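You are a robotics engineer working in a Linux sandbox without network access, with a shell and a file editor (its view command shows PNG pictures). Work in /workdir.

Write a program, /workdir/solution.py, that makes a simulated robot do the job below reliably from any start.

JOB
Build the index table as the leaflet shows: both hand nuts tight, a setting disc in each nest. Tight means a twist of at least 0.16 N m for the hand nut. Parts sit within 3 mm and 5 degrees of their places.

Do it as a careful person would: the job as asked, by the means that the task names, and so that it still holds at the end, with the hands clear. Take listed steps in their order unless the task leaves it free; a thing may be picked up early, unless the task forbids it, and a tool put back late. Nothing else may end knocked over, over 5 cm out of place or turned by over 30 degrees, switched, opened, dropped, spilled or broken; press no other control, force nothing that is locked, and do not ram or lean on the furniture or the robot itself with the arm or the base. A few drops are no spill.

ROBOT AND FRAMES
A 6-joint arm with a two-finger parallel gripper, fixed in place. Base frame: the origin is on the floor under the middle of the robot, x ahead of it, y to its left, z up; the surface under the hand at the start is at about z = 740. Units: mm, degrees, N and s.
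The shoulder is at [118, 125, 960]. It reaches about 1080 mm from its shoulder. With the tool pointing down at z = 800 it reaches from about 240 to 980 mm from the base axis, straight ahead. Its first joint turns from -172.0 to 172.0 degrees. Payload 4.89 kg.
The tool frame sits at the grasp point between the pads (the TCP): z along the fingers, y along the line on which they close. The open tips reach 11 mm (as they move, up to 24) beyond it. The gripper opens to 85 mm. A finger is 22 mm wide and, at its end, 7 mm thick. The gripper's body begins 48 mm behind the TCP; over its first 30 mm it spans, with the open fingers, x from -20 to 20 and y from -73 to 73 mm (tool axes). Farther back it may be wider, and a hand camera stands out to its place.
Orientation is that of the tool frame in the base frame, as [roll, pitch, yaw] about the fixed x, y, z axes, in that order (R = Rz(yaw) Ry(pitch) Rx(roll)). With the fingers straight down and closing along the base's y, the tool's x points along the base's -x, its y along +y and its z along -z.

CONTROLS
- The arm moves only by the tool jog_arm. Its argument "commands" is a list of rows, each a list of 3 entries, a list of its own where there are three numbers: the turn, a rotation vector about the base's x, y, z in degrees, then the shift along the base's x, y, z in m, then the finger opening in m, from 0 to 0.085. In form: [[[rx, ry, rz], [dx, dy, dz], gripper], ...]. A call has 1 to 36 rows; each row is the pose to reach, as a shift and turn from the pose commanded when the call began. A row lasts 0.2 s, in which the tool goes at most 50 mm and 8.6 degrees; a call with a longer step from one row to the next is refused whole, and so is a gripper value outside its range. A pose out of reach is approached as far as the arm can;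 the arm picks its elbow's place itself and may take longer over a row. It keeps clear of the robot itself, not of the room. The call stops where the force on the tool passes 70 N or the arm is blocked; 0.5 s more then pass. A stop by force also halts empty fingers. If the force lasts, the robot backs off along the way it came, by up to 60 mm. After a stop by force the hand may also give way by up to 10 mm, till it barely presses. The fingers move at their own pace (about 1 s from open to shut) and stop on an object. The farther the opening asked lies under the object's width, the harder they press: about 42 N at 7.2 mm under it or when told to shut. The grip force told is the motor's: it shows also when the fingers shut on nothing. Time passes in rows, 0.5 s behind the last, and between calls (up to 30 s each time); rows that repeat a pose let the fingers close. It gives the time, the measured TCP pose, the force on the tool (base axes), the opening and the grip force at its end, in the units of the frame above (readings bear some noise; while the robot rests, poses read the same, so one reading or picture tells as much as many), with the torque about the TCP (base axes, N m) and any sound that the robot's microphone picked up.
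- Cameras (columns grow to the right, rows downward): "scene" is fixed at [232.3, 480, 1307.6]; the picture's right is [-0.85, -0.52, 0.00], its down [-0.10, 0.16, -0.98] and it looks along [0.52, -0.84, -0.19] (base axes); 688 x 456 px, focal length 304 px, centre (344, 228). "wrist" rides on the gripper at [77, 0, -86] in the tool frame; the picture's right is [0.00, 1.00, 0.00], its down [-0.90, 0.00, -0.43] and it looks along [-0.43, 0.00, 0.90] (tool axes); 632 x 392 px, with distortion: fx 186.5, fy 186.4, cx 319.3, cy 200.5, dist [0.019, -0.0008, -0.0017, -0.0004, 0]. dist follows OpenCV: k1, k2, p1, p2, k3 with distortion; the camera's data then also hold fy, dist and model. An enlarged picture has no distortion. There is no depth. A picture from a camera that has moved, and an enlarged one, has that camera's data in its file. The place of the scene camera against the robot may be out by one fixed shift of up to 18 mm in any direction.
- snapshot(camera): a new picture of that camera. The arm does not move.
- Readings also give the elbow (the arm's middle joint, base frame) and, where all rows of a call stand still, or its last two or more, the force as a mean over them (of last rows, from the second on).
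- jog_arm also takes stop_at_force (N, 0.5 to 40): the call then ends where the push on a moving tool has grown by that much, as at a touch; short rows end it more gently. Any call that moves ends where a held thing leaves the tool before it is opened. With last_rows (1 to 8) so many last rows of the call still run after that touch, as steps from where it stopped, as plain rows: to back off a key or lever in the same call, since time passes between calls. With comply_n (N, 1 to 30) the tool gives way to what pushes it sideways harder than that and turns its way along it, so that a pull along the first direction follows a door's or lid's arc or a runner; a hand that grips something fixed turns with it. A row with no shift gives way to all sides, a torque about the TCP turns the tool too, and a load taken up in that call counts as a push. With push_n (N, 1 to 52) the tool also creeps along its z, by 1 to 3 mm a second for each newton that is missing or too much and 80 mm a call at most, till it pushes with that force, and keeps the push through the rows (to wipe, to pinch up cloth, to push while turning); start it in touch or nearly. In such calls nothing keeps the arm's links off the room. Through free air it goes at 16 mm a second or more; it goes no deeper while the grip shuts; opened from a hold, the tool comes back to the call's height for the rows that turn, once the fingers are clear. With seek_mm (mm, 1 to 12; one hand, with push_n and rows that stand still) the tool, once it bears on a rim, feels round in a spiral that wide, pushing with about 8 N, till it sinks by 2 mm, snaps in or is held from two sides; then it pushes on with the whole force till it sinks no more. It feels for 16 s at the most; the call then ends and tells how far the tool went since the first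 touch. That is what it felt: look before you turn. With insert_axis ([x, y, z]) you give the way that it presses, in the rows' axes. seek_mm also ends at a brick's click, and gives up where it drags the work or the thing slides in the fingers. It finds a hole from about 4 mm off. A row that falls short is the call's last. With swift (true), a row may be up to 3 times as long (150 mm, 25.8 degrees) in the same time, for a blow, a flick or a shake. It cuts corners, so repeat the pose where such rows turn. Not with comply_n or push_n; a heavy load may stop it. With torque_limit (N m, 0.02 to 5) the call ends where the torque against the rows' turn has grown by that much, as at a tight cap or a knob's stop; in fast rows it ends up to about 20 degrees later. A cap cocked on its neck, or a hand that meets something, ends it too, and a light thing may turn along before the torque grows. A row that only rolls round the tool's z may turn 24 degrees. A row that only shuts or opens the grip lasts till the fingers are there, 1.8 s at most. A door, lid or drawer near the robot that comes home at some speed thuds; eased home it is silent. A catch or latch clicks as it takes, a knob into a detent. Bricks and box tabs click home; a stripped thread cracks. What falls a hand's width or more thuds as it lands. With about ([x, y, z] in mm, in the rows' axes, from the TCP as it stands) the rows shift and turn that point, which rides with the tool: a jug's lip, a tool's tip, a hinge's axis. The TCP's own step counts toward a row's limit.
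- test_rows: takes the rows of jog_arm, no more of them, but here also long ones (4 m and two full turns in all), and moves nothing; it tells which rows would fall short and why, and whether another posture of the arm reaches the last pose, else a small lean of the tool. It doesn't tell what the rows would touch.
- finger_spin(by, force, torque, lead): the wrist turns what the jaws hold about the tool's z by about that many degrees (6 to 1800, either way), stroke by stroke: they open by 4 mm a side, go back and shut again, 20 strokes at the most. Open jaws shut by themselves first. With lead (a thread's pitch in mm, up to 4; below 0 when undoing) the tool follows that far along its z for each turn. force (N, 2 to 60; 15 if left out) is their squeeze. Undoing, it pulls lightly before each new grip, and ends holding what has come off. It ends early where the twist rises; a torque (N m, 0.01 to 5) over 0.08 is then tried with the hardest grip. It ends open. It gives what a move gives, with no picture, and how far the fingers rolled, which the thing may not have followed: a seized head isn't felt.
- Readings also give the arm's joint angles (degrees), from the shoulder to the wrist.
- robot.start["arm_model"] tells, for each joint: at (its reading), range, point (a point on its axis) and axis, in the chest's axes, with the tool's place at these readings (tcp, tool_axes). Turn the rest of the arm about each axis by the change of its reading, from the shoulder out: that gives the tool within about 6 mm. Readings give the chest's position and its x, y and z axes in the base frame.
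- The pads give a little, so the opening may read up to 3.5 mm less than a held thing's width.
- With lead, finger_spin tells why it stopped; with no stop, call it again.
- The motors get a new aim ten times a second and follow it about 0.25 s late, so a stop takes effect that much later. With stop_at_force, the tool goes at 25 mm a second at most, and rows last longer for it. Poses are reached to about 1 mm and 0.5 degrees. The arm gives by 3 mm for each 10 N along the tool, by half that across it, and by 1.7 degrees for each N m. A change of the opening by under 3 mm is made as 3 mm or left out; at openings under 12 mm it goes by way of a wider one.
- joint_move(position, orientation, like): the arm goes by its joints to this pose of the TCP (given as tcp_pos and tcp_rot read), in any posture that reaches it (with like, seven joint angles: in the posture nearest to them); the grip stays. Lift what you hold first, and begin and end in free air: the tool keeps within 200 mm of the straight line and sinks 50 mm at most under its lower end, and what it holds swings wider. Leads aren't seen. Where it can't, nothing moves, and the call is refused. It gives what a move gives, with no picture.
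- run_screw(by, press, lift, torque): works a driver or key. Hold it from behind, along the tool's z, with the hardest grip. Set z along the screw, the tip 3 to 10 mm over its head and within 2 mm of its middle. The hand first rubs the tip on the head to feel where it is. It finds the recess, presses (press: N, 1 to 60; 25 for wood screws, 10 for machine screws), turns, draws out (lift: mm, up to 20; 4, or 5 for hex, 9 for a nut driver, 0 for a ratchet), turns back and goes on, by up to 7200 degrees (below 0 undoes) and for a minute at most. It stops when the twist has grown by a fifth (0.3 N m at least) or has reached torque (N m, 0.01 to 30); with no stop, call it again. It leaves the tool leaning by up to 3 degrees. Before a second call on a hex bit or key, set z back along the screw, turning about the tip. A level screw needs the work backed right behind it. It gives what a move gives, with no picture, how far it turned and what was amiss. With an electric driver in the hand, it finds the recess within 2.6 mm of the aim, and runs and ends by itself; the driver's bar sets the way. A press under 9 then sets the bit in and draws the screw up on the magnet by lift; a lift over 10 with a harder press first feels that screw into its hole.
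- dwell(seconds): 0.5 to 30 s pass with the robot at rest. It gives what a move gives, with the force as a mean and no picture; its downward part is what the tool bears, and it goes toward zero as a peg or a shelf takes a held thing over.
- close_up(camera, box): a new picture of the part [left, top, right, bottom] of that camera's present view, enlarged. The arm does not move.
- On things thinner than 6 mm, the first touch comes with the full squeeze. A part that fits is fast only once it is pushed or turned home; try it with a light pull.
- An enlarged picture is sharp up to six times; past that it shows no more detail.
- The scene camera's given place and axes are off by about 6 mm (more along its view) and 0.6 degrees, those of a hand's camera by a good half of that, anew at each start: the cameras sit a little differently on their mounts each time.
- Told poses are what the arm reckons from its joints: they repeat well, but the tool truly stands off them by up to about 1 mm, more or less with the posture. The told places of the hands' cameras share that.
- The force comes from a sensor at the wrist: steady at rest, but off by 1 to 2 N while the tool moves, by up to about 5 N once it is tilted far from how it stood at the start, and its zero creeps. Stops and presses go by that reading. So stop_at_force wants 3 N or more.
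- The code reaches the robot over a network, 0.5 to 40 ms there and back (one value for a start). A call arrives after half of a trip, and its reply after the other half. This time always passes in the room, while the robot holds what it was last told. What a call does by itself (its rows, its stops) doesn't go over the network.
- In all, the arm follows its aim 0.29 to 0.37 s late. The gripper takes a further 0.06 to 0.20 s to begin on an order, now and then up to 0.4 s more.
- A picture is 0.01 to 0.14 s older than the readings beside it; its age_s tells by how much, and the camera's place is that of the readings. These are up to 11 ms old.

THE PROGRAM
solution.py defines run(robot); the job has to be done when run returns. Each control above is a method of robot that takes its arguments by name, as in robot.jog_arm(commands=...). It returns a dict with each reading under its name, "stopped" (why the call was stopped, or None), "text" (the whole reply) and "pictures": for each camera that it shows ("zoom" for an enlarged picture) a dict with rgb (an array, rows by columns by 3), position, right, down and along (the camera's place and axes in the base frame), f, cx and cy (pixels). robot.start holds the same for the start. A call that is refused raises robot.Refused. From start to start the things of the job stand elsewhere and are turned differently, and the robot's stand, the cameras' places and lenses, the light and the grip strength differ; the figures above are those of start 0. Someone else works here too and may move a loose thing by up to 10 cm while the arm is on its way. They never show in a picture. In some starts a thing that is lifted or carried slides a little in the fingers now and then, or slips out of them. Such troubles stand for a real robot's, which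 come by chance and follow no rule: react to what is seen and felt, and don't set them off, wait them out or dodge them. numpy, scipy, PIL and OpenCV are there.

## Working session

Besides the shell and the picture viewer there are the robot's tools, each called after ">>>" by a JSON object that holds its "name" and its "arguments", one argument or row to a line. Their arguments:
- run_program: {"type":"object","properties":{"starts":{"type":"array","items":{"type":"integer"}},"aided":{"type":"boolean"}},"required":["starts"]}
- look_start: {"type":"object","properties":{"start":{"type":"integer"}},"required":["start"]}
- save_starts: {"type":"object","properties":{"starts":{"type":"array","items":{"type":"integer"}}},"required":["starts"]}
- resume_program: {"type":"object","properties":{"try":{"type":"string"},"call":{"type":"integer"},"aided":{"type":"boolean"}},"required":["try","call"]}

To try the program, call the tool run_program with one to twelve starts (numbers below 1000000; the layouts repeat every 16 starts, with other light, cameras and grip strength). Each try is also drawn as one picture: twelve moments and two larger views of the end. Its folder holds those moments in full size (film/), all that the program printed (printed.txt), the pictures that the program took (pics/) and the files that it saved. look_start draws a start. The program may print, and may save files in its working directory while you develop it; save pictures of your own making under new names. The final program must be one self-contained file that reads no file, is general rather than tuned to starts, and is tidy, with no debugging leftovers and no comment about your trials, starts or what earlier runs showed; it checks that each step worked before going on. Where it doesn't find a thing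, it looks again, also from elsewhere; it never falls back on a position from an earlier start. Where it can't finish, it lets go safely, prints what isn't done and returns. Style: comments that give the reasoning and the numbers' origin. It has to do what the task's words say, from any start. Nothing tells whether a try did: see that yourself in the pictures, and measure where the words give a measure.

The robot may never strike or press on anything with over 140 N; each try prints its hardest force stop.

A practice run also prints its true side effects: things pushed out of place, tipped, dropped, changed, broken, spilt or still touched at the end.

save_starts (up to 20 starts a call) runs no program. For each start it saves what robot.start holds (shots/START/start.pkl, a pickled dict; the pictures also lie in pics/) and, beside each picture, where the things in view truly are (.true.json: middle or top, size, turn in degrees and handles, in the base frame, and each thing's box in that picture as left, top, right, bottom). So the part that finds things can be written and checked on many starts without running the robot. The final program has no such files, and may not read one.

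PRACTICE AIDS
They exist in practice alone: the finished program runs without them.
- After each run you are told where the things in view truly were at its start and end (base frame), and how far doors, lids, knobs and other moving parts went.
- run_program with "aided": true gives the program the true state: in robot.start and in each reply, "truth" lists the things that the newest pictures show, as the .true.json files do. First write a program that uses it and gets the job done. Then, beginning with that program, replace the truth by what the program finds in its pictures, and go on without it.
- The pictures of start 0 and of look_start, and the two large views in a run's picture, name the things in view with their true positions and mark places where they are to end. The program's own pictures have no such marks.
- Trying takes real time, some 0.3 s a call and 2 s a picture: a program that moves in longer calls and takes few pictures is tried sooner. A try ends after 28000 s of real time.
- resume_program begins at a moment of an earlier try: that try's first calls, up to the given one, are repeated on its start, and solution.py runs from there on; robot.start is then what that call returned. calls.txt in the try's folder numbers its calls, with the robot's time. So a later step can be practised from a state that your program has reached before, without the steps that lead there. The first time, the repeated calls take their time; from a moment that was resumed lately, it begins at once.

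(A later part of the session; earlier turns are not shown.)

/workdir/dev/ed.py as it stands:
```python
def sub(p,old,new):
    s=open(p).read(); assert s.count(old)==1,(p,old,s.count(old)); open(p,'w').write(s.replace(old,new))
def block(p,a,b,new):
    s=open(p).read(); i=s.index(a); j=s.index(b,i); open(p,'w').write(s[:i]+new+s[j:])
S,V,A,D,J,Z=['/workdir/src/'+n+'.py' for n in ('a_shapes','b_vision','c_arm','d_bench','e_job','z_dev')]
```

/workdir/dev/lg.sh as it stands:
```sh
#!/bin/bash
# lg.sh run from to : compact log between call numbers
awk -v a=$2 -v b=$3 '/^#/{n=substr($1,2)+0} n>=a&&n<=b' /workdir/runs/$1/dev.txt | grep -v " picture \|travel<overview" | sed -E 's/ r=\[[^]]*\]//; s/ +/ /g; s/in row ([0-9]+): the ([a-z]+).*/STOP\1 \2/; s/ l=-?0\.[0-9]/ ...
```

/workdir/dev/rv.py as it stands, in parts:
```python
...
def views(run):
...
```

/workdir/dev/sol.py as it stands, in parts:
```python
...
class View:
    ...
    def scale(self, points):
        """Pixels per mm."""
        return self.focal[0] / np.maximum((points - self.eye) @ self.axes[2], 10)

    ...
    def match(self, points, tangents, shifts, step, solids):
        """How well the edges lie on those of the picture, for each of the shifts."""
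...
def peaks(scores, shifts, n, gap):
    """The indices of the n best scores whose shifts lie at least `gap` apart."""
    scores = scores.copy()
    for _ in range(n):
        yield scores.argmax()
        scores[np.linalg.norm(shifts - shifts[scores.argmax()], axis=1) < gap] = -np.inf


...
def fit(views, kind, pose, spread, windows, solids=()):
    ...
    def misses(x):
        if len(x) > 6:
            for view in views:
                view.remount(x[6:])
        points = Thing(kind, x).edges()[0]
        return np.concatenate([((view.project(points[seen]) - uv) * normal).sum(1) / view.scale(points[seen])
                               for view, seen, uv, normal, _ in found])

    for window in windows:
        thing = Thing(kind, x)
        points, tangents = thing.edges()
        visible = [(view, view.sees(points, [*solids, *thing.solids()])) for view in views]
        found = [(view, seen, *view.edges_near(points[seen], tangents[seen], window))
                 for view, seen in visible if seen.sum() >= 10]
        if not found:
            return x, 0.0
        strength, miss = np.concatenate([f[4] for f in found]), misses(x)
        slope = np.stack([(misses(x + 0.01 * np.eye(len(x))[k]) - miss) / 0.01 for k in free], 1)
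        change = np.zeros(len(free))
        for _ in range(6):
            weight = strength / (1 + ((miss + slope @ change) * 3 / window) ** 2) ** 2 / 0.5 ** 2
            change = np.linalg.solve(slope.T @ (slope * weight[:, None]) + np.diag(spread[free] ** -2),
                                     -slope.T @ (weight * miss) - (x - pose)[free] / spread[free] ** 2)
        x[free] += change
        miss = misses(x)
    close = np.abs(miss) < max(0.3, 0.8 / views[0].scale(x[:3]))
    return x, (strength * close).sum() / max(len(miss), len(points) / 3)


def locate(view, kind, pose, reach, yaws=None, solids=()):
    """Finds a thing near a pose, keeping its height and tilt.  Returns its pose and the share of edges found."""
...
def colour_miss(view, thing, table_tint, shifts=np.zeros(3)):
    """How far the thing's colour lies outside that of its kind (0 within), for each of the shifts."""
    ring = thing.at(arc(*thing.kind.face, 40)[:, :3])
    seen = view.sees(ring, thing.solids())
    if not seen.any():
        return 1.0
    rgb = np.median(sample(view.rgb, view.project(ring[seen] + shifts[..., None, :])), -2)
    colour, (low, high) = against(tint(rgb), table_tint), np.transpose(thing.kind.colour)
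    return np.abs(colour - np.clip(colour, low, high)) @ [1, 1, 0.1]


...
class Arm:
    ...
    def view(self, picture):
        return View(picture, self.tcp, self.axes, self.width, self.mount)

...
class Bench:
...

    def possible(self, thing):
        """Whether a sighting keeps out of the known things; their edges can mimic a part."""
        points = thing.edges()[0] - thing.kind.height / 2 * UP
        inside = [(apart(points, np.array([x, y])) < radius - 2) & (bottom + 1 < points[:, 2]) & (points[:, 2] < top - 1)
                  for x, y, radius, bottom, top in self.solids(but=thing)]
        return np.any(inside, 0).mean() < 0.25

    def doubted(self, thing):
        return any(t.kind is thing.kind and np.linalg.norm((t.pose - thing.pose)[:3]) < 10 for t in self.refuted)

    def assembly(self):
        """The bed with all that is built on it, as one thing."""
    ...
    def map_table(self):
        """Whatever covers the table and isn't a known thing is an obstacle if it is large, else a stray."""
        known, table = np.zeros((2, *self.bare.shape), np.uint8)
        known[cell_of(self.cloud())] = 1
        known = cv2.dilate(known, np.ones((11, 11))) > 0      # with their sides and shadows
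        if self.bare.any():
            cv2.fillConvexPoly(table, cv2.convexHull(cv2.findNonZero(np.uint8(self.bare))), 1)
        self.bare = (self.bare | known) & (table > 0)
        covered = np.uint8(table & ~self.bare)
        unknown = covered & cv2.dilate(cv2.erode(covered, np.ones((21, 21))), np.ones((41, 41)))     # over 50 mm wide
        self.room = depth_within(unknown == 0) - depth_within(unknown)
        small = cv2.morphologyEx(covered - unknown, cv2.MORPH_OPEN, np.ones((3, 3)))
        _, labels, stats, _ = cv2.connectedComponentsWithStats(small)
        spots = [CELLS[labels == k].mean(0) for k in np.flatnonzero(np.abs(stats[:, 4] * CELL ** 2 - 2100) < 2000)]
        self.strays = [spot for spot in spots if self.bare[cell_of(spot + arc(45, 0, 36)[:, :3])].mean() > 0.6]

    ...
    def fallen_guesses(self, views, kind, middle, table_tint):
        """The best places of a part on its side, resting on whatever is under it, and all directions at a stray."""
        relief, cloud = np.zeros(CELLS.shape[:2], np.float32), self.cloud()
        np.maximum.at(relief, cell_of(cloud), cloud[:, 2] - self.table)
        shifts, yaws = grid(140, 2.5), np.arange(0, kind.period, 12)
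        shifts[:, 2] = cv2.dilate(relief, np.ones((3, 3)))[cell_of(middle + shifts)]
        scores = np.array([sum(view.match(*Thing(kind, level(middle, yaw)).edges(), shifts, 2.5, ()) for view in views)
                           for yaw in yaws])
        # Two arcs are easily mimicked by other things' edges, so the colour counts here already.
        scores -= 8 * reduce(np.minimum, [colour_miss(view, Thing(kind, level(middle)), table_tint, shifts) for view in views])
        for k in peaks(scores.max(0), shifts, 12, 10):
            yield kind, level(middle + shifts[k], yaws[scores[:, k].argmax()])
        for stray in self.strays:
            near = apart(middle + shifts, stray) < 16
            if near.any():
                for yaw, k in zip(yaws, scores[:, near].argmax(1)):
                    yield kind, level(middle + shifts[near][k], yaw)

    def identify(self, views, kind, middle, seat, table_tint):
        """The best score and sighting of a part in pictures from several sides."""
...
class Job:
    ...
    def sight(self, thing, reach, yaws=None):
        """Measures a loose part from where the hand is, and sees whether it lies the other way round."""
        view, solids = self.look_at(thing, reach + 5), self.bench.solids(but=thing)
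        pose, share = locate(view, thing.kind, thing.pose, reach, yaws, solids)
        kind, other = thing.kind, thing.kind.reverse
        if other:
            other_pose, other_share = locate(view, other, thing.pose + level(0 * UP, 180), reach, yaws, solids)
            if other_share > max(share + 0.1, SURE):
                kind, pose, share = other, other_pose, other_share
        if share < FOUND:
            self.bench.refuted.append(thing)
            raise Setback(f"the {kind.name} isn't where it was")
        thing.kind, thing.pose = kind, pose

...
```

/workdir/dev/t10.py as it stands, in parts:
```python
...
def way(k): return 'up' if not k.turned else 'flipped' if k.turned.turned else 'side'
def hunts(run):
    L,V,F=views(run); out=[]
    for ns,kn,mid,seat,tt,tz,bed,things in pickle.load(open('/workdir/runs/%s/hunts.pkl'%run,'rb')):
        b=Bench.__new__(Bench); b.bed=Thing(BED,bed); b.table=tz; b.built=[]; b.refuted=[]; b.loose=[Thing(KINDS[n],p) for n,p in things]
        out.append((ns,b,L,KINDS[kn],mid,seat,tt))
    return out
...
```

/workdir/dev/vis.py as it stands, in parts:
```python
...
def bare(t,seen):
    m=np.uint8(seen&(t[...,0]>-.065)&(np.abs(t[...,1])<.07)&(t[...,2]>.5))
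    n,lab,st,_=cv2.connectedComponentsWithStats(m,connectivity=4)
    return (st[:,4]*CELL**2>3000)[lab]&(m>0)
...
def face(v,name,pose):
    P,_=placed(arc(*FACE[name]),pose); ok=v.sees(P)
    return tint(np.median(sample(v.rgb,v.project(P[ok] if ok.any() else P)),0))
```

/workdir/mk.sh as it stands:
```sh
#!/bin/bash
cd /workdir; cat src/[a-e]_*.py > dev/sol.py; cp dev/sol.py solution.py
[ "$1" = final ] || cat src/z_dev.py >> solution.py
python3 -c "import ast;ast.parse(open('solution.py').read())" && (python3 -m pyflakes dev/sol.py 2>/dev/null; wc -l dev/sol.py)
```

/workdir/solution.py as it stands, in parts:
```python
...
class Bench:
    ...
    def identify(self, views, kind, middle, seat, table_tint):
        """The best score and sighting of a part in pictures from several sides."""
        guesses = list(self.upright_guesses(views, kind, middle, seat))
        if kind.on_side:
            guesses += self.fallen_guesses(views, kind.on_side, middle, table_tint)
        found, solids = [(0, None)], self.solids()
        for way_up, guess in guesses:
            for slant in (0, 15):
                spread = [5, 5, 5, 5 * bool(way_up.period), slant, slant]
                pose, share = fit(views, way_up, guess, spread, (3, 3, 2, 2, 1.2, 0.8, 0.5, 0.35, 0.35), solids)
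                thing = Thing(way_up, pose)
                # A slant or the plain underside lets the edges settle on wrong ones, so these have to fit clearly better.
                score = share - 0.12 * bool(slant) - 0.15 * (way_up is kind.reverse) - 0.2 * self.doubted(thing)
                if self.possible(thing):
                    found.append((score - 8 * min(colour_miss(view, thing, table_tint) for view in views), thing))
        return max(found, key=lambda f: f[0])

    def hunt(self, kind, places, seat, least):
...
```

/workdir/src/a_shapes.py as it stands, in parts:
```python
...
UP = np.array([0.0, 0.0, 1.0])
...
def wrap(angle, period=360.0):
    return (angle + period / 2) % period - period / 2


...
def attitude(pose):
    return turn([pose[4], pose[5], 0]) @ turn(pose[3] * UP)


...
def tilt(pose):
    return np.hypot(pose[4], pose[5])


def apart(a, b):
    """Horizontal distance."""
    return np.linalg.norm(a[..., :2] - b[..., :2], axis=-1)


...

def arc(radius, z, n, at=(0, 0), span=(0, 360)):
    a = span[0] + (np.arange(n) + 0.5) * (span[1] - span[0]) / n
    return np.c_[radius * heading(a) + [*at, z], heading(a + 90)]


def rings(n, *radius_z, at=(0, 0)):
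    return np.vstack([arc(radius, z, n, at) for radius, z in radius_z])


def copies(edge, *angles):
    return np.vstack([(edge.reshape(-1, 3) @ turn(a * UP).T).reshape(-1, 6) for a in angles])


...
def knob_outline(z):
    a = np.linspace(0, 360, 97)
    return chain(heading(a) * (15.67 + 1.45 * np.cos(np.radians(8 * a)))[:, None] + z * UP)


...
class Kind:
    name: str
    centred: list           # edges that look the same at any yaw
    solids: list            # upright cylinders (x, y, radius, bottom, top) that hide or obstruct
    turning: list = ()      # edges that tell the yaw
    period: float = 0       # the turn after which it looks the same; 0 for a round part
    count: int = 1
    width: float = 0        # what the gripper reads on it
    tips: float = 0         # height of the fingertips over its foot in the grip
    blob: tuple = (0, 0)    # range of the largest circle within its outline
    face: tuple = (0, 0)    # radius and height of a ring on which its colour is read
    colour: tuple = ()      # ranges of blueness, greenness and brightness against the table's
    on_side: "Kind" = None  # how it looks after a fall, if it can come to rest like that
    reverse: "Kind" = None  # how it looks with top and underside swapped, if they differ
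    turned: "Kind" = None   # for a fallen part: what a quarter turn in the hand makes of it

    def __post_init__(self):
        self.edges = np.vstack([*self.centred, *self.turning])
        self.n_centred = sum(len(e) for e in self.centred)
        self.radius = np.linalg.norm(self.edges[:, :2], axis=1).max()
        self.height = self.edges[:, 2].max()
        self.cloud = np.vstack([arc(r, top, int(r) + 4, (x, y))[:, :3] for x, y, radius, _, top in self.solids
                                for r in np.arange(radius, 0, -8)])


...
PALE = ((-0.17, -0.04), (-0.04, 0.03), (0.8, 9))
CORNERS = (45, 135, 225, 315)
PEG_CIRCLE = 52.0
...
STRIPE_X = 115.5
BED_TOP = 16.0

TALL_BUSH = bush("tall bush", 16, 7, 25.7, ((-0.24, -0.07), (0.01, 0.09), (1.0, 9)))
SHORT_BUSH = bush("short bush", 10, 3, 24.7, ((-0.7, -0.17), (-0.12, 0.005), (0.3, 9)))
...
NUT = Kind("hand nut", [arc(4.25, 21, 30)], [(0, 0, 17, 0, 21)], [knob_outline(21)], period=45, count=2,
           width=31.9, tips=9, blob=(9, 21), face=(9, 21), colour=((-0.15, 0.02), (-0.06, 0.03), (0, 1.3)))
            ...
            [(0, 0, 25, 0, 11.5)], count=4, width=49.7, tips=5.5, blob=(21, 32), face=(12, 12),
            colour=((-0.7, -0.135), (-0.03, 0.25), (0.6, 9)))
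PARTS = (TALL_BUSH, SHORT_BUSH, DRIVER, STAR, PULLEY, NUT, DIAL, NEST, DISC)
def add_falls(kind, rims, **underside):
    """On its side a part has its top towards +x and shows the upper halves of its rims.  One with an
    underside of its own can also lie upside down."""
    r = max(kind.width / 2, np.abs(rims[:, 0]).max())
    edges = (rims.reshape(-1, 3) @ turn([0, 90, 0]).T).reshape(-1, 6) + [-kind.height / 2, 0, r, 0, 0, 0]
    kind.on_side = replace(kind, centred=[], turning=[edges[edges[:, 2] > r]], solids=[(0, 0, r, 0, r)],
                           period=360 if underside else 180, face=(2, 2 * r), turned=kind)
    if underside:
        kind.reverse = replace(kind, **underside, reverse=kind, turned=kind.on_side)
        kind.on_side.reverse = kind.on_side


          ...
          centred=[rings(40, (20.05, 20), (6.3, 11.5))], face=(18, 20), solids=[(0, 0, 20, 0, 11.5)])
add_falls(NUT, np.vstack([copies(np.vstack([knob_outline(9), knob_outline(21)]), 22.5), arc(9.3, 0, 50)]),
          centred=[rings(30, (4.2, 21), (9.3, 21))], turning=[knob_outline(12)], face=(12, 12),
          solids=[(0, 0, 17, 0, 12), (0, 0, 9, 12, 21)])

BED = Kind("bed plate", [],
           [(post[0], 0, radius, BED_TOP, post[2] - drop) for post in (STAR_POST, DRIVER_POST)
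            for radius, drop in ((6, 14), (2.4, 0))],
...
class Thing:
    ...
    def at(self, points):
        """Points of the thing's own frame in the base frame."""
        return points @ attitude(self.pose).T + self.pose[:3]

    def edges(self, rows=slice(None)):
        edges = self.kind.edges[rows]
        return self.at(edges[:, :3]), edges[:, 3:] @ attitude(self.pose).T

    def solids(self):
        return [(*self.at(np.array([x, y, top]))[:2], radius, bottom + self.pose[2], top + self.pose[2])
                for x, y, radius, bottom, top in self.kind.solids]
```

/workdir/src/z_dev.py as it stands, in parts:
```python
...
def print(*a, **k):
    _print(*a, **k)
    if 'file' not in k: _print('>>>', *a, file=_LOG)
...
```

View /tmp/m.png

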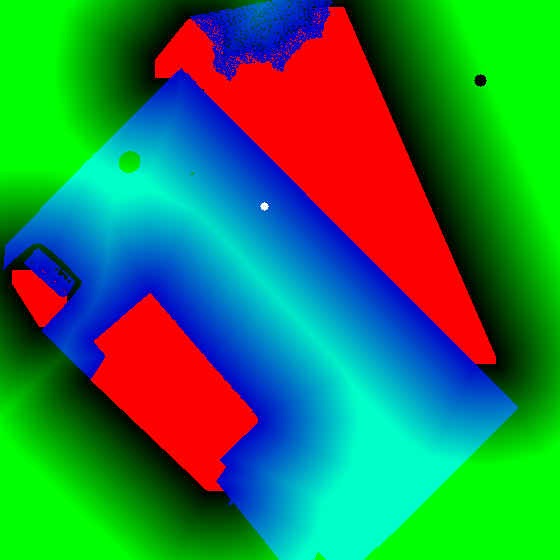

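```bash
cd /workdir && PYTHONPATH=dev python3 - <<'E'
from ed import *
sub(D,'''        if self.bare.any():
            cv2.fillConvexPoly(table, cv2.convexHull(cv2.findNonZero(np.uint8(self.bare))), 1)
''','''        # Only the largest area counts, as a patch of the floor can look like the table.
        _, labels, stats, _ = cv2.connectedComponentsWithStats(np.uint8(self.bare | known))
        cv2.fillConvexPoly(table, cv2.convexHull(cv2.findNonZero(np.uint8(labels == 1 + stats[1:, 4].argmax()))), 1)
''')
block(D,"    def possible(","    def doubted(",'''    def possible(self, thing):
        """Whether a sighting rests on something and keeps out of the known things, whose edges can mimic a part."""
        cloud, sag = self.cloud(), 8 + thing.kind.radius * np.sin(np.radians(tilt(thing.pose)))
        support = cloud[apart(cloud, thing.pose) < thing.kind.radius + 5, 2].max(initial=self.table)
        points = thing.edges()[0] - thing.kind.height / 2 * UP
        inside = [(apart(points, np.array([x, y])) < radius - 2) & (bottom + 1 < points[:, 2]) & (points[:, 2] < top - 1)
                  for x, y, radius, bottom, top in self.solids()]
        inside.append((np.abs((points - self.bed.pose[:3]) @ attitude(self.bed.pose)) < BED_SIZE - 2).all(1))
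        return self.table - 5 < thing.pose[2] < support + sag and np.any(inside, 0).mean() < 0.25

''')
sub(S,"BED_TOP = 16.0\n","BED_TOP = 16.0\nBED_SIZE = np.array([150, 75, BED_TOP])       # from the middle of its foot\n")
sub(S,'''    face: tuple = (0, 0)    # radius and height of a ring on which its colour is read
''','''    face: tuple = (0, 0)    # radius, height and perhaps the middle of a ring on which its colour is read
''')
sub(S,'''    on_side: "Kind" = None''','''    slack: float = 0.3      # how far a true edge may lie from these
    on_side: "Kind" = None''')
sub(S,"def arc(radius, z, n, at=(0, 0), span=(0, 360)):","def arc(radius, z, n, at=(0, 0), span=(0, 360)):")
sub(V,"ring = thing.at(arc(*thing.kind.face, 40)[:, :3])","ring = thing.at(thing.kind.face[:, :3])")
sub(S,"    face: tuple = (0, 0)    # radius, height and perhaps the middle of a ring on which its colour is read\n","    face: object = None     # a ring on which its colour is read\n")
import re
s=open(S).read()
s=s.replace("face=(2, 2 * r)","face=arc(2, 2 * r, 6)")
s=re.sub(r"face=\((\d+), (\w+)\)",r"face=arc(\1, \2, 40)",s)
s=s.replace("colour=((-0.7, -0.135), (-0.03, 0.25), (0.6, 9)))","colour=BRASS)")
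s=s.replace("CORNERS = (45","BRASS = ((-0.7, -0.135), (-0.03, 0.25), (0.6, 9))\nCORNERS = (45")
s=s.replace("        kind.on_side.reverse = kind.on_side\n","")
s=s.replace("add_falls(NUT, np.vstack([copies(np.vstack([knob_outline(9), knob_outline(21)]), 22.5), arc(9.3, 0, 50)]),","add_falls(NUT, rings(60, (9.3, 0), (15.7, 9), (15.7, 21)),")
s=s.replace("""(0, 0, 9, 12, 21)])
""","""(0, 0, 9, 12, 21)])
# A nut lies on its lobes at any roll, so its rims are only roughly known; its brass boss tells it instead.
NUT.on_side = NUT.reverse.turned = replace(NUT.on_side, slack=0.9, face=arc(2, 25, 6, (-7.5, 0)), colour=BRASS)
""")
open(S,'w').write(s)
sub(V,'''    for window in windows:
        thing''','''    for window in np.maximum(windows, kind.slack):
        thing''')
sub(V,"max(0.3, 0.8 / views[0].scale(x[:3]))","max(kind.slack, 0.8 / views[0].scale(x[:3]))")
sub(J,"locate(view, other, thing.pose + level(0 * UP, 180)","locate(view, other, thing.pose")
sub(J,"and sees whether it lies the other way round.","and sees which way up it lies.")
block(D,"        scores = np.array([sum(view.match(*Thing(kind, level(middle, yaw))","        for k in peaks(scores.max(0)",'''        # Two arcs are easily mimicked by other things' edges, so the colour counts here already.
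        scores = np.array([sum(view.match(*thing.edges(), shifts, 2.5, ()) for view in views)
                           - 8 * reduce(np.minimum, [colour_miss(view, thing, table_tint, shifts) for view in views])
                           for thing in (Thing(kind, level(middle, yaw)) for yaw in yaws)])
''')
E
./mk.sh; grep -n "face" src/a_shapes.py | cut -c1-170; cd dev; cat > t11.py <<'E'
from t10 import *
import time,re,sol
f0=sol.fit; HH=[]
def fit2(views,kind,*a):
    x,q=f0(views,kind,*a); HH.append((q,kind,x)); return x,q
sol.fit=fit2
for run in sys.argv[1:]:
    H=hunts(run); L,V,F=views(run); close=[f for f in F if f[1]=='hand nut'][1::2]
    for (ns,b,L,kind,mid,seat,tt),c in zip(H,close):
        vs=[L[n] for n in ns]; b.strays=[mid]; HH.clear()
        t0=time.time(); s,t=b.identify(vs,kind,mid,seat,tt)
        rest=[(q-8*min(colour_miss(v,Thing(k,x),tt) for v in vs)-0.12*(tilt(x)>0)-.15*(k is NUT.reverse),way(k),x[:4].round()) for q,k,x in HH if (apart(x,t.pose)>20 or abs(wrap(x[3]-t.pose[3]))>60) and b.possible(Thing(k,x))]
        print(run,ns[0],round(s,2),way(t.kind),t.pose.round(1),'laid',c[2][[0,1,3]].round(),'%.0fs'%(time.time()-t0),'next',max(rest,key=lambda r:r[0]))
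        p,q=locate(L[c[0]],t.kind,level(np.r_[t.pose[:2],b.table],t.pose[3]),20,np.arange(-24,25,3)); print('     close',round(q,2),(p-t.pose)[[0,1,3]].round(1))
E
(python3 t11.py 030_start37 > /tmp/a1 2>&1 & python3 t11.py 030_start38 030_start32 > /tmp/a2 2>&1; wait; cat /tmp/a1 /tmp/a2)
```

```text
1581 dev/sol.py
126:    face: object = None     # a ring on which its colour is read
144:                [(0, 0, 13, 0, height - 0.5)], width=width, tips=tips, blob=(9, 19), face=arc(10, height, 40), colour=colour)
163:              period=360, width=33.6, tips=18, blob=(54, 72), face=arc(24, 15, 40), colour=((-1, -0.15), (-1, -0.09), (0.3, 9)))
167:            period=90, width=33.1, tips=11, blob=(22, 52), face=arc(22, 8, 40), colour=((-0.15, 0.15), (0.09, 2), (0.2, 9)))
169:              width=40.1, tips=6, blob=(16, 25), face=arc(13, 20, 40), colour=PALE)
171:           width=31.9, tips=9, blob=(9, 21), face=arc(9, 21, 40), colour=((-0.15, 0.02), (-0.06, 0.03), (0, 1.3)))
175:            period=90, width=35.3, tips=11, blob=(70, 92), face=arc(70, 8, 40), colour=PALE)
177:            [(0, 0, 28.5, 0, 11.5)], count=4, width=56.4, tips=3.5, blob=(24, 35), face=arc(16, 12, 40), colour=PALE)
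179:            [(0, 0, 25, 0, 11.5)], count=4, width=49.7, tips=5.5, blob=(21, 32), face=arc(12, 12, 40),
190:                           period=360 if underside else 180, face=arc(2, 2 * r, 6), turned=kind)
198:add_falls(NEST, rings(60, (28.2, 0.4), (28.5, 16)), centred=[arc(28.2, 16, 40), arc(8.3, 16, 60)], face=arc(16, 16, 40),
201:          centred=[rings(40, (20.05, 20), (6.3, 11.5))], face=arc(18, 20, 40), solids=[(0, 0, 20, 0, 11.5)])
203:          centred=[rings(30, (4.2, 21), (9.3, 21))], turning=[knob_outline(12)], face=arc(12, 12, 40),
206:NUT.on_side = NUT.reverse.turned = replace(NUT.on_side, slack=0.9, face=arc(2, 25, 6, (-7.5, 0)), colour=BRASS)
030_start37 33 0.85 side [ 889.4 -277.9  738.3   70.1    0.     0. ] laid [ 890. -278.   70.] 13s next (np.float64(0.4851508140563965), 'side', array([ 885., -279.,  740.,  164.]))
     close 0.86 [-0.4  0.4  0.1]
030_start37 51 0.81 side [ 286.9 -658.7  739.    70.2    0.     0. ] laid [ 275. -655.   70.] 15s next (np.float64(0.47093650751920235), 'side', array([ 281., -657.,  741.,  163.]))
     close 0.8 [0.5 0.2 0.4]
030_start37 68 0.86 side [ 659.2 -520.4  738.6  117.     0.     0. ] laid [ 680. -510.  116.] 14s next (np.float64(0.42487609999835074), 'side', array([ 721., -630.,  745.,  301.]))
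     close 0.87 [-0.5  0.1  0.2]
030_start37 85 0.85 side [ 291.1 -547.8  738.8  120.7    0.     0. ] laid [ 288. -550.  120.] 14s next (np.float64(0.43797680475257944), 'side', array([ 290., -544.,  741.,   60.]))
     close 0.81 [-0.4 -0.2 -1.6]
030_start38 34 0.79 side [ 901.8 -258.7  739.   224.1    0.     0. ] laid [ 900. -257.  224.] 13s next (np.float64(0.5105077624320984), 'side', array([ 902., -254.,  738.,  127.]))
     close 0.73 [-0.2  0.1  0.1]
030_start38 53 0.77 side [ 281.2 -848.8  738.2  223.     0.     0. ] laid [ 280. -847. -136.] 14s next (np.float64(0.4801925446152014), 'side', array([ 281., -844.,  737.,  121.]))
     close 0.78 [-0.2 -0.1  0.1]
030_start38 71 0.79 side [ 650.3 -531.9  738.   254.5    0.     0. ] laid [ 646. -530. -106.] 14s next (np.float64(0.52105712890625), 'side', array([ 651., -531.,  741.,  348.]))
     close 0.77 [ 0.5 -0.  -0.1]
030_start38 91 0.77 side [ 352.8 -446.2  737.9  255.     0.     0. ] laid [ 351. -445. -106.] 14s next (np.float64(0.5414231419563293), 'side', array([ 351., -443.,  736.,  158.]))
     close 0.71 [ 0.1 -0.2 -0. ]
030_start32 51 0.81 side [ 870.5 -242.   739.8   86.6    0.     0. ] laid [ 868. -243.   87.] 13s next (np.float64(0.4152981638908386), 'side', array([ 874., -241.,  741.,   26.]))
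     close 0.83 [ 0.2 -0.3  2.6]
030_start32 68 0.87 side [ 411.4 -675.2  739.    87.4    0.     0. ] laid [ 410. -675.   87.] 14s next (np.float64(0.42704668641090393), 'side', array([ 415., -674.,  737.,   23.]))
     close 0.86 [0.3 0.  0.8]
030_start32 85 0.87 side [ 709.5 -550.3  740.3  134.2    0.     0. ] laid [ 713. -548.  134.] 13s next (np.float64(0.4593401253223419), 'side', array([ 710., -547.,  748.,   60.]))
     close 0.85 [-0.6 -0.7 -1.4]
030_start32 102 0.49 side [ 314.4 -556.3  739.3  186.2    0.     0. ] laid [ 315. -538.  179.] 12s next (np.float64(0.42882251158356666), 'side', array([ 410., -467.,  748.,  310.]))
     close 0.0 [-18.9 -23.1   1. ]
```

```bash
cd /workdir && PYTHONPATH=dev python3 - <<'E'
from ed import *
block(D,"    def possible(","    def doubted(",'''    def possible(self, thing):
        """Whether a sighting keeps out of the table and the known things, whose edges can mimic a part."""
        points = thing.edges()[0] - thing.kind.height / 2 * UP
        inside = [(apart(points, np.array([x, y])) < radius - 2) & (bottom + 1 < points[:, 2]) & (points[:, 2] < top - 1)
                  for x, y, radius, bottom, top in self.solids()]
        inside.append((np.abs((points - self.bed.pose[:3]) @ attitude(self.bed.pose)) < BED_SIZE - 2).all(1))
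        return thing.pose[2] > self.table - 5 and np.any(inside, 0).mean() < 0.25

    def floating(self, thing):
        cloud = self.cloud()
        support = cloud[apart(cloud, thing.pose) < thing.kind.radius + 5, 2].max(initial=self.table)
        return thing.pose[2] > support + 8 + thing.kind.radius * np.sin(np.radians(tilt(thing.pose)))

''')
sub(D,'''                score = share - 0.12 * bool(slant) - 0.15 * (way_up is kind.reverse) - 0.2 * self.doubted(thing)
                if self.possible(thing):
                    found.append((score - 8 * min(colour_miss(view, thing, table_tint) for view in views), thing))
''','''                score = share - 0.12 * bool(slant) - 0.15 * (way_up is kind.reverse)
                score -= 0.2 * (self.doubted(thing) or self.floating(thing))
                if self.possible(thing):
                    found.append((score - 8 * min(colour_miss(view, thing, table_tint) for view in views), thing))
''')
E
sed -i 's/^_P = .*/_P = {"tall bush": .15, "short bush": .15, "toothed pulley": .15, "hand nut": .9, "disc nest": .1, "setting disc": .6}/' dev/x_lay.py
./mk.sh && cat dev/x_lay.py >> solution.py
```

```text
1585 dev/sol.py
```

>>> {"name": "run_program", "arguments": {
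  "starts": [32,37,38]
}}

```text
start 32: the program ran to its end; ended at 1886 s after 816 calls; force stops 0; side effects: none; picture: runs/031_start32/film.png
truly, at the start (base frame, mm): bed plate middle [569.0, -499.0, 788.0], turned -135.0 degrees; short bush middle [418.0, -468.0, 745.0], turned -4.0 degrees; tall bush middle [525.0, -370.0, 748.0], turned 145.0 degrees; driver wheel middle [278.0, -668.0, 759.0], turned -130.0 degrees; star wheel middle [420.0, -814.0, 755.0], turned -38.0 degrees; toothed pulley middle [619.0, -663.0, 750.0], turned -164.0 degrees; dial plate middle [714.0, -206.0, 753.0], turned -17.0 degrees; disc nest middle [924.0, -320.0, 748.0], turned -65.0 degrees; setting disc middle [180.0, -769.0, 746.0], turned 38.0 degrees; disc nest middle [909.0, -84.0, 748.0], turned -22.0 degrees; setting disc middle [461.0, -954.0, 746.0], turned 161.0 degrees; disc nest middle [949.0, -184.0, 748.0], turned -151.0 degrees; setting disc middle [205.0, -879.0, 746.0], turned -129.0 degrees; disc nest middle [937.0, -499.0, 748.0], turned -10.0 degrees; setting disc middle [361.0, -942.0, 746.0], turned 30.0 degrees; hand nut middle [459.0, -420.0, 750.0], turned 65.0 degrees
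truly, at the end (base frame, mm): bed plate middle [569.0, -498.0, 788.0], turned -135.0 degrees; driver wheel middle [526.0, -542.0, 786.0], turned -134.0 degrees; toothed pulley middle [534.0, -534.0, 808.0], turned -46.0 degrees; dial plate middle [608.0, -460.0, 810.0], turned -45.0 degrees; disc nest middle [924.0, -320.0, 748.0], turned -65.0 degrees; setting disc middle [180.0, -769.0, 746.0], turned 38.0 degrees; disc nest middle [909.0, -84.0, 748.0], turned -22.0 degrees; setting disc middle [461.0, -954.0, 746.0], turned 161.0 degrees; disc nest middle [949.0, -184.0, 748.0], turned -151.0 degrees; setting disc middle [205.0, -879.0, 746.0], turned -129.0 degrees; disc nest middle [937.0, -499.0, 748.0], turned -10.0 degrees; setting disc middle [361.0, -942.0, 746.0], turned 30.0 degrees; hand nut middle [772.0, -320.0, 756.0], turned 113.0 degrees; hand nut middle [534.0, -534.0, 829.0], turned 158.0 degrees; leaflet middle [754.0, -764.0, 873.0], turned -139.0 degrees
hand nut on the driver post: the part left the fingers
hand nut on the star post: the hand nut lies out of reach
hand nut on the star post: the hand nut couldn't be stood up
hand nut on the star post: the part left the fingers
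hand nut on the star post: the hand nut couldn't be stood up
hand nut on the star post: the part left the fingers
hand nut on the star post: the hand nut couldn't be stood up
hand nut on the star post: the hand nut isn't where it was
hand nut on the star post: the hand nut couldn't be stood up
hand nut on the star post: the hand nut couldn't be stood up
hand nut on the star post: the hand nut couldn't be stood up
hand nut on the star post: the fingers met something on the way down
hand nut on the star post: the fingers met something on the way down
Not done (the fingers met something on the way down): hand nut on the star post, disc nest 1, disc nest 2, disc nest 3, disc nest 4, setting disc 1, setting disc 2, setting disc 3, setting disc 4

start 37: the program ran to its end; ended at 810 s after 460 calls; force stops 0; side effects: none; picture: runs/031_start37/film.png
truly, at the start (base frame, mm): bed plate middle [475.0, -542.0, 788.0], turned -130.0 degrees; short bush middle [470.0, -718.0, 745.0], turned -26.0 degrees; tall bush middle [396.0, -395.0, 748.0], turned 116.0 degrees; driver wheel middle [132.0, -655.0, 759.0], turned -21.0 degrees; star wheel middle [352.0, -772.0, 755.0], turned -130.0 degrees; toothed pulley middle [347.0, -421.0, 750.0], turned 44.0 degrees; dial plate middle [581.0, -257.0, 753.0], turned -129.0 degrees; disc nest middle [778.0, -123.0, 748.0], turned -74.0 degrees; setting disc middle [56.0, -802.0, 746.0], turned -84.0 degrees; disc nest middle [804.0, -480.0, 748.0], turned -24.0 degrees; setting disc middle [219.0, -802.0, 746.0], turned -126.0 degrees; disc nest middle [758.0, -302.0, 748.0], turned 61.0 degrees; setting disc middle [381.0, -969.0, 746.0], turned 60.0 degrees; disc nest middle [703.0, -423.0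, 748.0], turned -42.0 degrees; setting disc middle [292.0, -929.0, 746.0], turned -154.0 degrees; hand nut middle [206.0, -519.0, 750.0], turned 133.0 degrees
truly, at the end (base frame, mm): bed plate middle [475.0, -542.0, 788.0], turned -130.0 degrees; driver wheel middle [436.0, -588.0, 786.0], turned -130.0 degrees; star wheel middle [511.0, -499.0, 788.0], turned -129.0 degrees; toothed pulley middle [443.0, -580.0, 808.0], turned 138.0 degrees; dial plate middle [510.0, -499.0, 810.0], turned -129.0 degrees; disc nest middle [458.0, -504.0, 813.0], turned -58.0 degrees; setting disc middle [459.0, -504.0, 823.0], turned -25.0 degrees; disc nest middle [562.0, -494.0, 813.0], turned 21.0 degrees; setting disc middle [515.0, -551.0, 823.0], turned -95.0 degrees; disc nest middle [505.0, -448.0, 813.0], turned 31.0 degrees; setting disc middle [505.0, -447.0, 823.0], turned 76.0 degrees; disc nest middle [515.0, -551.0, 813.0], turned -57.0 degrees; setting disc middle [562.0, -494.0, 823.0], turned -109.0 degrees; hand nut middle [443.0, -580.0, 829.0], turned -166.0 degrees; hand nut middle [510.0, -499.0, 834.0], turned -31.0 degrees; leaflet middle [642.0, -783.0, 873.0], turned -142.0 degrees
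hand nut on the driver post: injected 1 quarter turns, at [ 790. -388.  740.   40.]
All steps are done.

start 38: the program ran to its end; ended at 984 s after 415 calls; force stops 0; side effects: none; picture: runs/031_start38/film.png
truly, at the start (base frame, mm): bed plate middle [502.0, -498.0, 788.0], turned -137.0 degrees; short bush middle [695.0, -490.0, 745.0], turned 46.0 degrees; tall bush middle [478.0, -301.0, 748.0], turned -100.0 degrees; driver wheel middle [226.0, -604.0, 759.0], turned -136.0 degrees; star wheel middle [355.0, -729.0, 755.0], turned -127.0 degrees; toothed pulley middle [273.0, -478.0, 750.0], turned -65.0 degrees; dial plate middle [651.0, -175.0, 753.0], turned 40.0 degrees; disc nest middle [699.0, -362.0, 748.0], turned 23.0 degrees; setting disc middle [182.0, -867.0, 746.0], turned -17.0 degrees; disc nest middle [843.0, -399.0, 748.0], turned 37.0 degrees; setting disc middle [427.0, -883.0, 746.0], turned 179.0 degrees; disc nest middle [758.0, -77.0, 748.0], turned 127.0 degrees; setting disc middle [157.0, -731.0, 746.0], turned 172.0 degrees; disc nest middle [822.0, -306.0, 748.0], turned 39.0 degrees; setting disc middle [581.0, -592.0, 746.0], turned -40.0 degrees; hand nut middle [117.0, -665.0, 750.0], turned -136.0 degrees
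truly, at the end (base frame, mm): bed plate middle [502.0, -498.0, 788.0], turned -137.0 degrees; driver wheel middle [457.0, -539.0, 786.0], turned -137.0 degrees; star wheel middle [542.0, -460.0, 788.0], turned -137.0 degrees; toothed pulley middle [465.0, -532.0, 808.0], turned 41.0 degrees; dial plate middle [542.0, -461.0, 810.0], turned 43.0 degrees; disc nest middle [699.0, -362.0, 748.0], turned 23.0 degrees; setting disc middle [182.0, -867.0, 746.0], turned -17.0 degrees; disc nest middle [843.0, -399.0, 748.0], turned 37.0 degrees; setting disc middle [427.0, -883.0, 746.0], turned 179.0 degrees; disc nest middle [758.0, -77.0, 748.0], turned 127.0 degrees; setting disc middle [157.0, -731.0, 746.0], turned 172.0 degrees; disc nest middle [822.0, -306.0, 748.0], turned 39.0 degrees; setting disc middle [581.0, -592.0, 746.0], turned -40.0 degrees; hand nut middle [465.0, -532.0, 829.0], turned -84.0 degrees; hand nut middle [857.0, -179.0, 753.0], turned -35.0 degrees
hand nut on the driver post: the grip failed
hand nut on the star post: the hand nut isn't where it was
hand nut on the star post: the hand nut isn't where it was
Not done (no hand nut was found): hand nut on the star post, disc nest 1, disc nest 2, disc nest 3, disc nest 4, setting disc 1, setting disc 2, setting disc 3, setting disc 4
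```

```bash
cd /workdir; for r in 32 38; do echo == $r; awk '/^#/{n=$1} /^>>>/{print n, $0}' runs/031_start$r/dev.txt | cut -c1-110 | head -16; done; f(){ dev/lg.sh $1 $2 $3 135 | grep -v "stock\|let_go\|hunt"; }; n=$(awk '/^#/{n=substr($1,2)} /^>>>/{print n; exit}' runs/031_start32/dev.txt); f 031_start32 $((n-10)) $n; n=$(awk '/^#/{n=substr($1,2)} /^>>>/{print n; exit}' runs/031_start38/dev.txt); f 031_start38 $((n-14)) $n
```

```text
== 32
#139 >>> hand nut on the driver post: the part left the fingers
#242 >>> hand nut on the star post: the hand nut lies out of reach
#262 >>> hunt #257 at [  471. -1043.] best 0.45 side [  409. -1176.     2.    95.     0.     0.]
#270 >>> hunt #265 at [ 360. -940.] best 0.34 up [  463. -1050.     1.    16.     0.     0.]
#278 >>> hunt #273 at [ 608. -459.] best 0.33 side [ 556. -504.   69.   40.    0.    0.]
#286 >>> hunt #281 at [ 830. -327.] best 0.68 flipped [ 831. -328.   -1.   -0.    0.    0.]
#327 >>> hand nut on the star post: the hand nut couldn't be stood up
#347 >>> hunt #342 at [ 772. -318.] best 0.83 side [ 771. -316.   -2.  229.    0.    0.]
#384 >>> hand nut on the star post: the part left the fingers
#403 >>> hunt #398 at [ 772. -317.] best 0.64 flipped [ 753. -338.   -0.   22.    0.    0.]
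#443 >>> hand nut on the star post: the hand nut couldn't be stood up
#462 >>> hunt #457 at [ 777. -323.] best 0.83 side [ 777. -322.   -2.  223.    0.    0.]
#469 >>> hand nut on the star post: the part left the fingers
#488 >>> hunt #483 at [ 778. -323.] best 0.59 flipped [ 737. -350.    1.    8.    0.    0.]
#496 >>> hunt #491 at [ 736. -349.] best 0.65 flipped [ 736. -350.   -1.    8.    0.    0.]
#536 >>> hand nut on the star post: the hand nut couldn't be stood up
== 38
#117 >>> hand nut on the driver post: the grip failed
#223 >>> hand nut on the star post: the hand nut isn't where it was
#241 >>> hunt #236 at [ 850. -185.] best 0.27 side [ 816. -311.    6.   90.    0.    0.]
#249 >>> hunt #244 at [ 542. -460.] best 0.45 side [ 564. -556.    0.  122.    0.    0.]
#265 >>> hunt #260 at [ 855. -179.] best 0.23 side [773. -72.  11. 212.   0.   0.]
#273 >>> hunt #268 at [ 611. -396.] best 0.25 up [ 559. -356.   12.   39.    0.    0.]
#281 >>> hunt #276 at [ 392. -600.] best 0.42 side [ 433. -623.   10.  225.    0.    0.]
#297 >>> hunt #292 at [ 855. -179.] best 0.22 up [ 863. -178.    6.   19.    0.    0.]
#305 >>> hunt #300 at [ 563. -564.] best 0.42 side [ 672. -655.    1.  122.    0.    0.]
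#313 >>> hunt #308 at [ 440. -432.] best 0.33 side [ 371. -501.    4.  132.    0.    0.]
#315 >>> hand nut on the star post: the hand nut isn't where it was
#334 >>> hunt #329 at [ 672. -655.] best 0.41 side [ 602. -714.   -2.  156.    0.    0.]
#342 >>> hunt #337 at [ 542. -460.] best 0.43 side [ 563. -556.    1.  123.    0.    0.]
#350 >>> hunt #345 at [ 854. -179.] best 0.22 side [ 861. -175.   -2.  208.    0.    0.]
#366 >>> hunt #361 at [ 611. -396.] best 0.21 side [ 752. -524.   -3.  133.    0.    0.]
#374 >>> hunt #369 at [ 392. -600.] best 0.41 side [ 433. -622.   11.  224.    0.    0.]
#129 quarter_turn<stand_up n=3 p=[ 452.9 -412.6 814.4] y=132.3 l=-38.0 e=[ 0.1 0.3 -0.4] F=[0.6, -0.8, 0.3] T=[0.11, 0.11, -0.01] w=32.
#130 travel<carry n=23 p=[ 812.8 -356. 808. ] y=-122.7 l=54.0 e=[-0.1 0.2 0.1] F=[4.6, -0.9, -1.0] T=[-0.03, 0.38, -0.54] w=32.4 
#131 set_down<set_down n=11 p=[ 813. -356.4 765.6] y=-122.7 l=54.0 e=[ 0.1 -0.2 4.7] F=[5.2, -1.1, -1.0] T=[-0.13, 0.5, -0.56] w=32.4 S
#132 set_opening<release n=1 p=[ 813. -356.4 765.7] y=-122.6 l=54.4 e=[0. 0. 0.1] F=[4.9, -1.0, -1.5] T=[-0.1, 0.49, -0.56] w=44.1 
#133 quarter_turn<stand_up n=5 p=[ 812.7 -356.5 810.5] y=-122.7 l=54.2 e=[-0.3 -0.1 -0.1] F=[5.1, -0.7, -1.0] T=[-0.05, 0.47, -0.58] w=
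#134 travel<stand_up n=12 p=[ 802.7 -373.1 827.4] y=-122.6 e=[ 0.2 -0.2 0.5] F=[-0.1, 0.9, -0.7] T=[-0.12, -0.01, -0.01] w=84.6 
 locate sight hand nut q=0.49 x [ 807.68 -364.02 740.26 -122.94 0. 0. ] d [ 5.17 8.84 0. -0.3 ]
#136 travel<quarter_turn n=9 p=[ 798.6 -378.2 814.1] y=-122.9 l=-38.0 e=[-0.1 -0.4 0.1] F=[-0.4, 1.9, 0.6] T=[-0.22, -0.01, -0.08] w=48
#137 reach_for<quarter_turn n=11 p=[ 798.8 -378.3 768.8] y=-122.9 l=-38.0 e=[ 0.1 -0.5 -0.2] F=[-0.8, 1.8, 1.0] T=[-0.26, -0.03, -0.09]
#138 set_opening<grasp n=1 p=[ 798.8 -378.3 768.8] y=-122.9 l=-38.0 e=[ 0. -0.3 -0.1] F=[-0.7, 1.8, 1.2] T=[-0.26, -0.02, -0.08] w=32.0
#139 quarter_turn<stand_up n=3 p=[ 798.8 -378. 813.8] y=-122.9 l=-38.0 e=[ 0.1 -0.2 -0.2] F=[-1.1, 2.1, -0.2] T=[-0.2, -0.12, -0.15] w=
>>> hand nut on the driver post: the part left the fingers
#103 travel<stand_up n=6 p=[ 432.4 -356.9 816.4] y=37.2 e=[-0.5 0.2 -0.1] F=[-0.2, -0.2, 0.1] T=[0.03, -0.03, -0.02] w=84.7 
 locate sight hand nut q=0.97 x [ 433.29 -357.41 740.53 36.62 0. 0. ] d [ 0.44 -0.27 0. -0.54]
#105 travel<quarter_turn n=10 p=[ 437.4 -350.2 814.9] y=59.1 l=-38.0 e=[-0.3 -0.1 -0.2] F=[-1.2, -1.4, 0.4] T=[0.18, -0.16, -0.01] w=47
#106 reach_for<quarter_turn n=10 p=[ 437.5 -350.1 770.3] y=59.1 l=-38.0 e=[-0.2 -0. 0.2] F=[-1.3, -1.6, 1.6] T=[0.29, -0.21, -0.01] w=4
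#107 set_opening<grasp n=1 p=[ 437.4 -350.1 770.4] y=59.0 l=-38.0 e=[-0.2 -0. 0.2] F=[-1.5, -1.7, 2.0] T=[0.31, -0.24, 0.01] w=32.3 
#108 quarter_turn<stand_up n=3 p=[ 437.3 -350. 815.1] y=59.1 l=-38.0 e=[-0.4 0.1 0. ] F=[-1.2, -1.3, 0.3] T=[0.17, -0.16, -0.01] w=32.3
#109 travel<carry n=26 p=[ 843.8 -190.6 807.8] y=44.0 l=54.0 e=[ 0.2 0.3 -0.4] F=[0.7, -0.1, -1.4] T=[0.07, -0.04, 0.08] w=31.9 
#110 set_down<set_down n=11 p=[ 844.2 -191. 764.1] y=44.0 l=54.0 e=[ 0.6 -0.1 2.9] F=[1.9, -0.3, 0.8] T=[-0.02, 0.11, 0.14] w=31.9 STOP
#111 set_opening<release n=1 p=[ 844.1 -190.9 764.1] y=44.2 l=53.9 e=[-0.1 0.1 0. ] F=[1.4, 0.0, -0.3] T=[-0.02, 0.09, 0.12] w=44.1 
#112 quarter_turn<stand_up n=5 p=[ 844.3 -191.1 808.6] y=44.2 l=53.9 e=[ 0.1 -0.1 -0.5] F=[0.6, 0.1, -0.5] T=[0.02, 0.01, 0.04] w=44.1 
#113 travel<stand_up n=12 p=[ 857.8 -177.2 826.8] y=44.2 e=[-0.3 0.4 -0.4] F=[-0.4, 0.0, 0.5] T=[0.01, -0.05, -0.01] w=85.1 
 locate sight hand nut q=0.57 x [ 851.09 -181.86 740.53 42.68 0. 0. ] d [-7.01 -4.26 0. -1.48]
#115 travel<quarter_turn n=16 p=[ 850.4 -182.1 822.7] y=132.7 e=[-0.7 -0.2 0.3] F=[-0.4, 0.2, 0.4] T=[-0.02, -0.03, 0.0] w=36.9 
#116 reach_for<quarter_turn n=11 p=[ 851. -182. 777.] y=132.7 e=[-0.1 -0.1 -0.4] F=[-0.5, 0.4, 0.6] T=[-0.05, -0.08, 0.0] w=36.9 
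#117 set_opening<grasp n=1 p=[ 851. -183.5 782.9] y=132.6 e=[-0.1 -1.6 5.7] F=[-2.9, -1.7, 11.0] T=[-0.12, 0.07, -0.01] w=17.1 
>>> hand nut on the driver post: the grip failed
```

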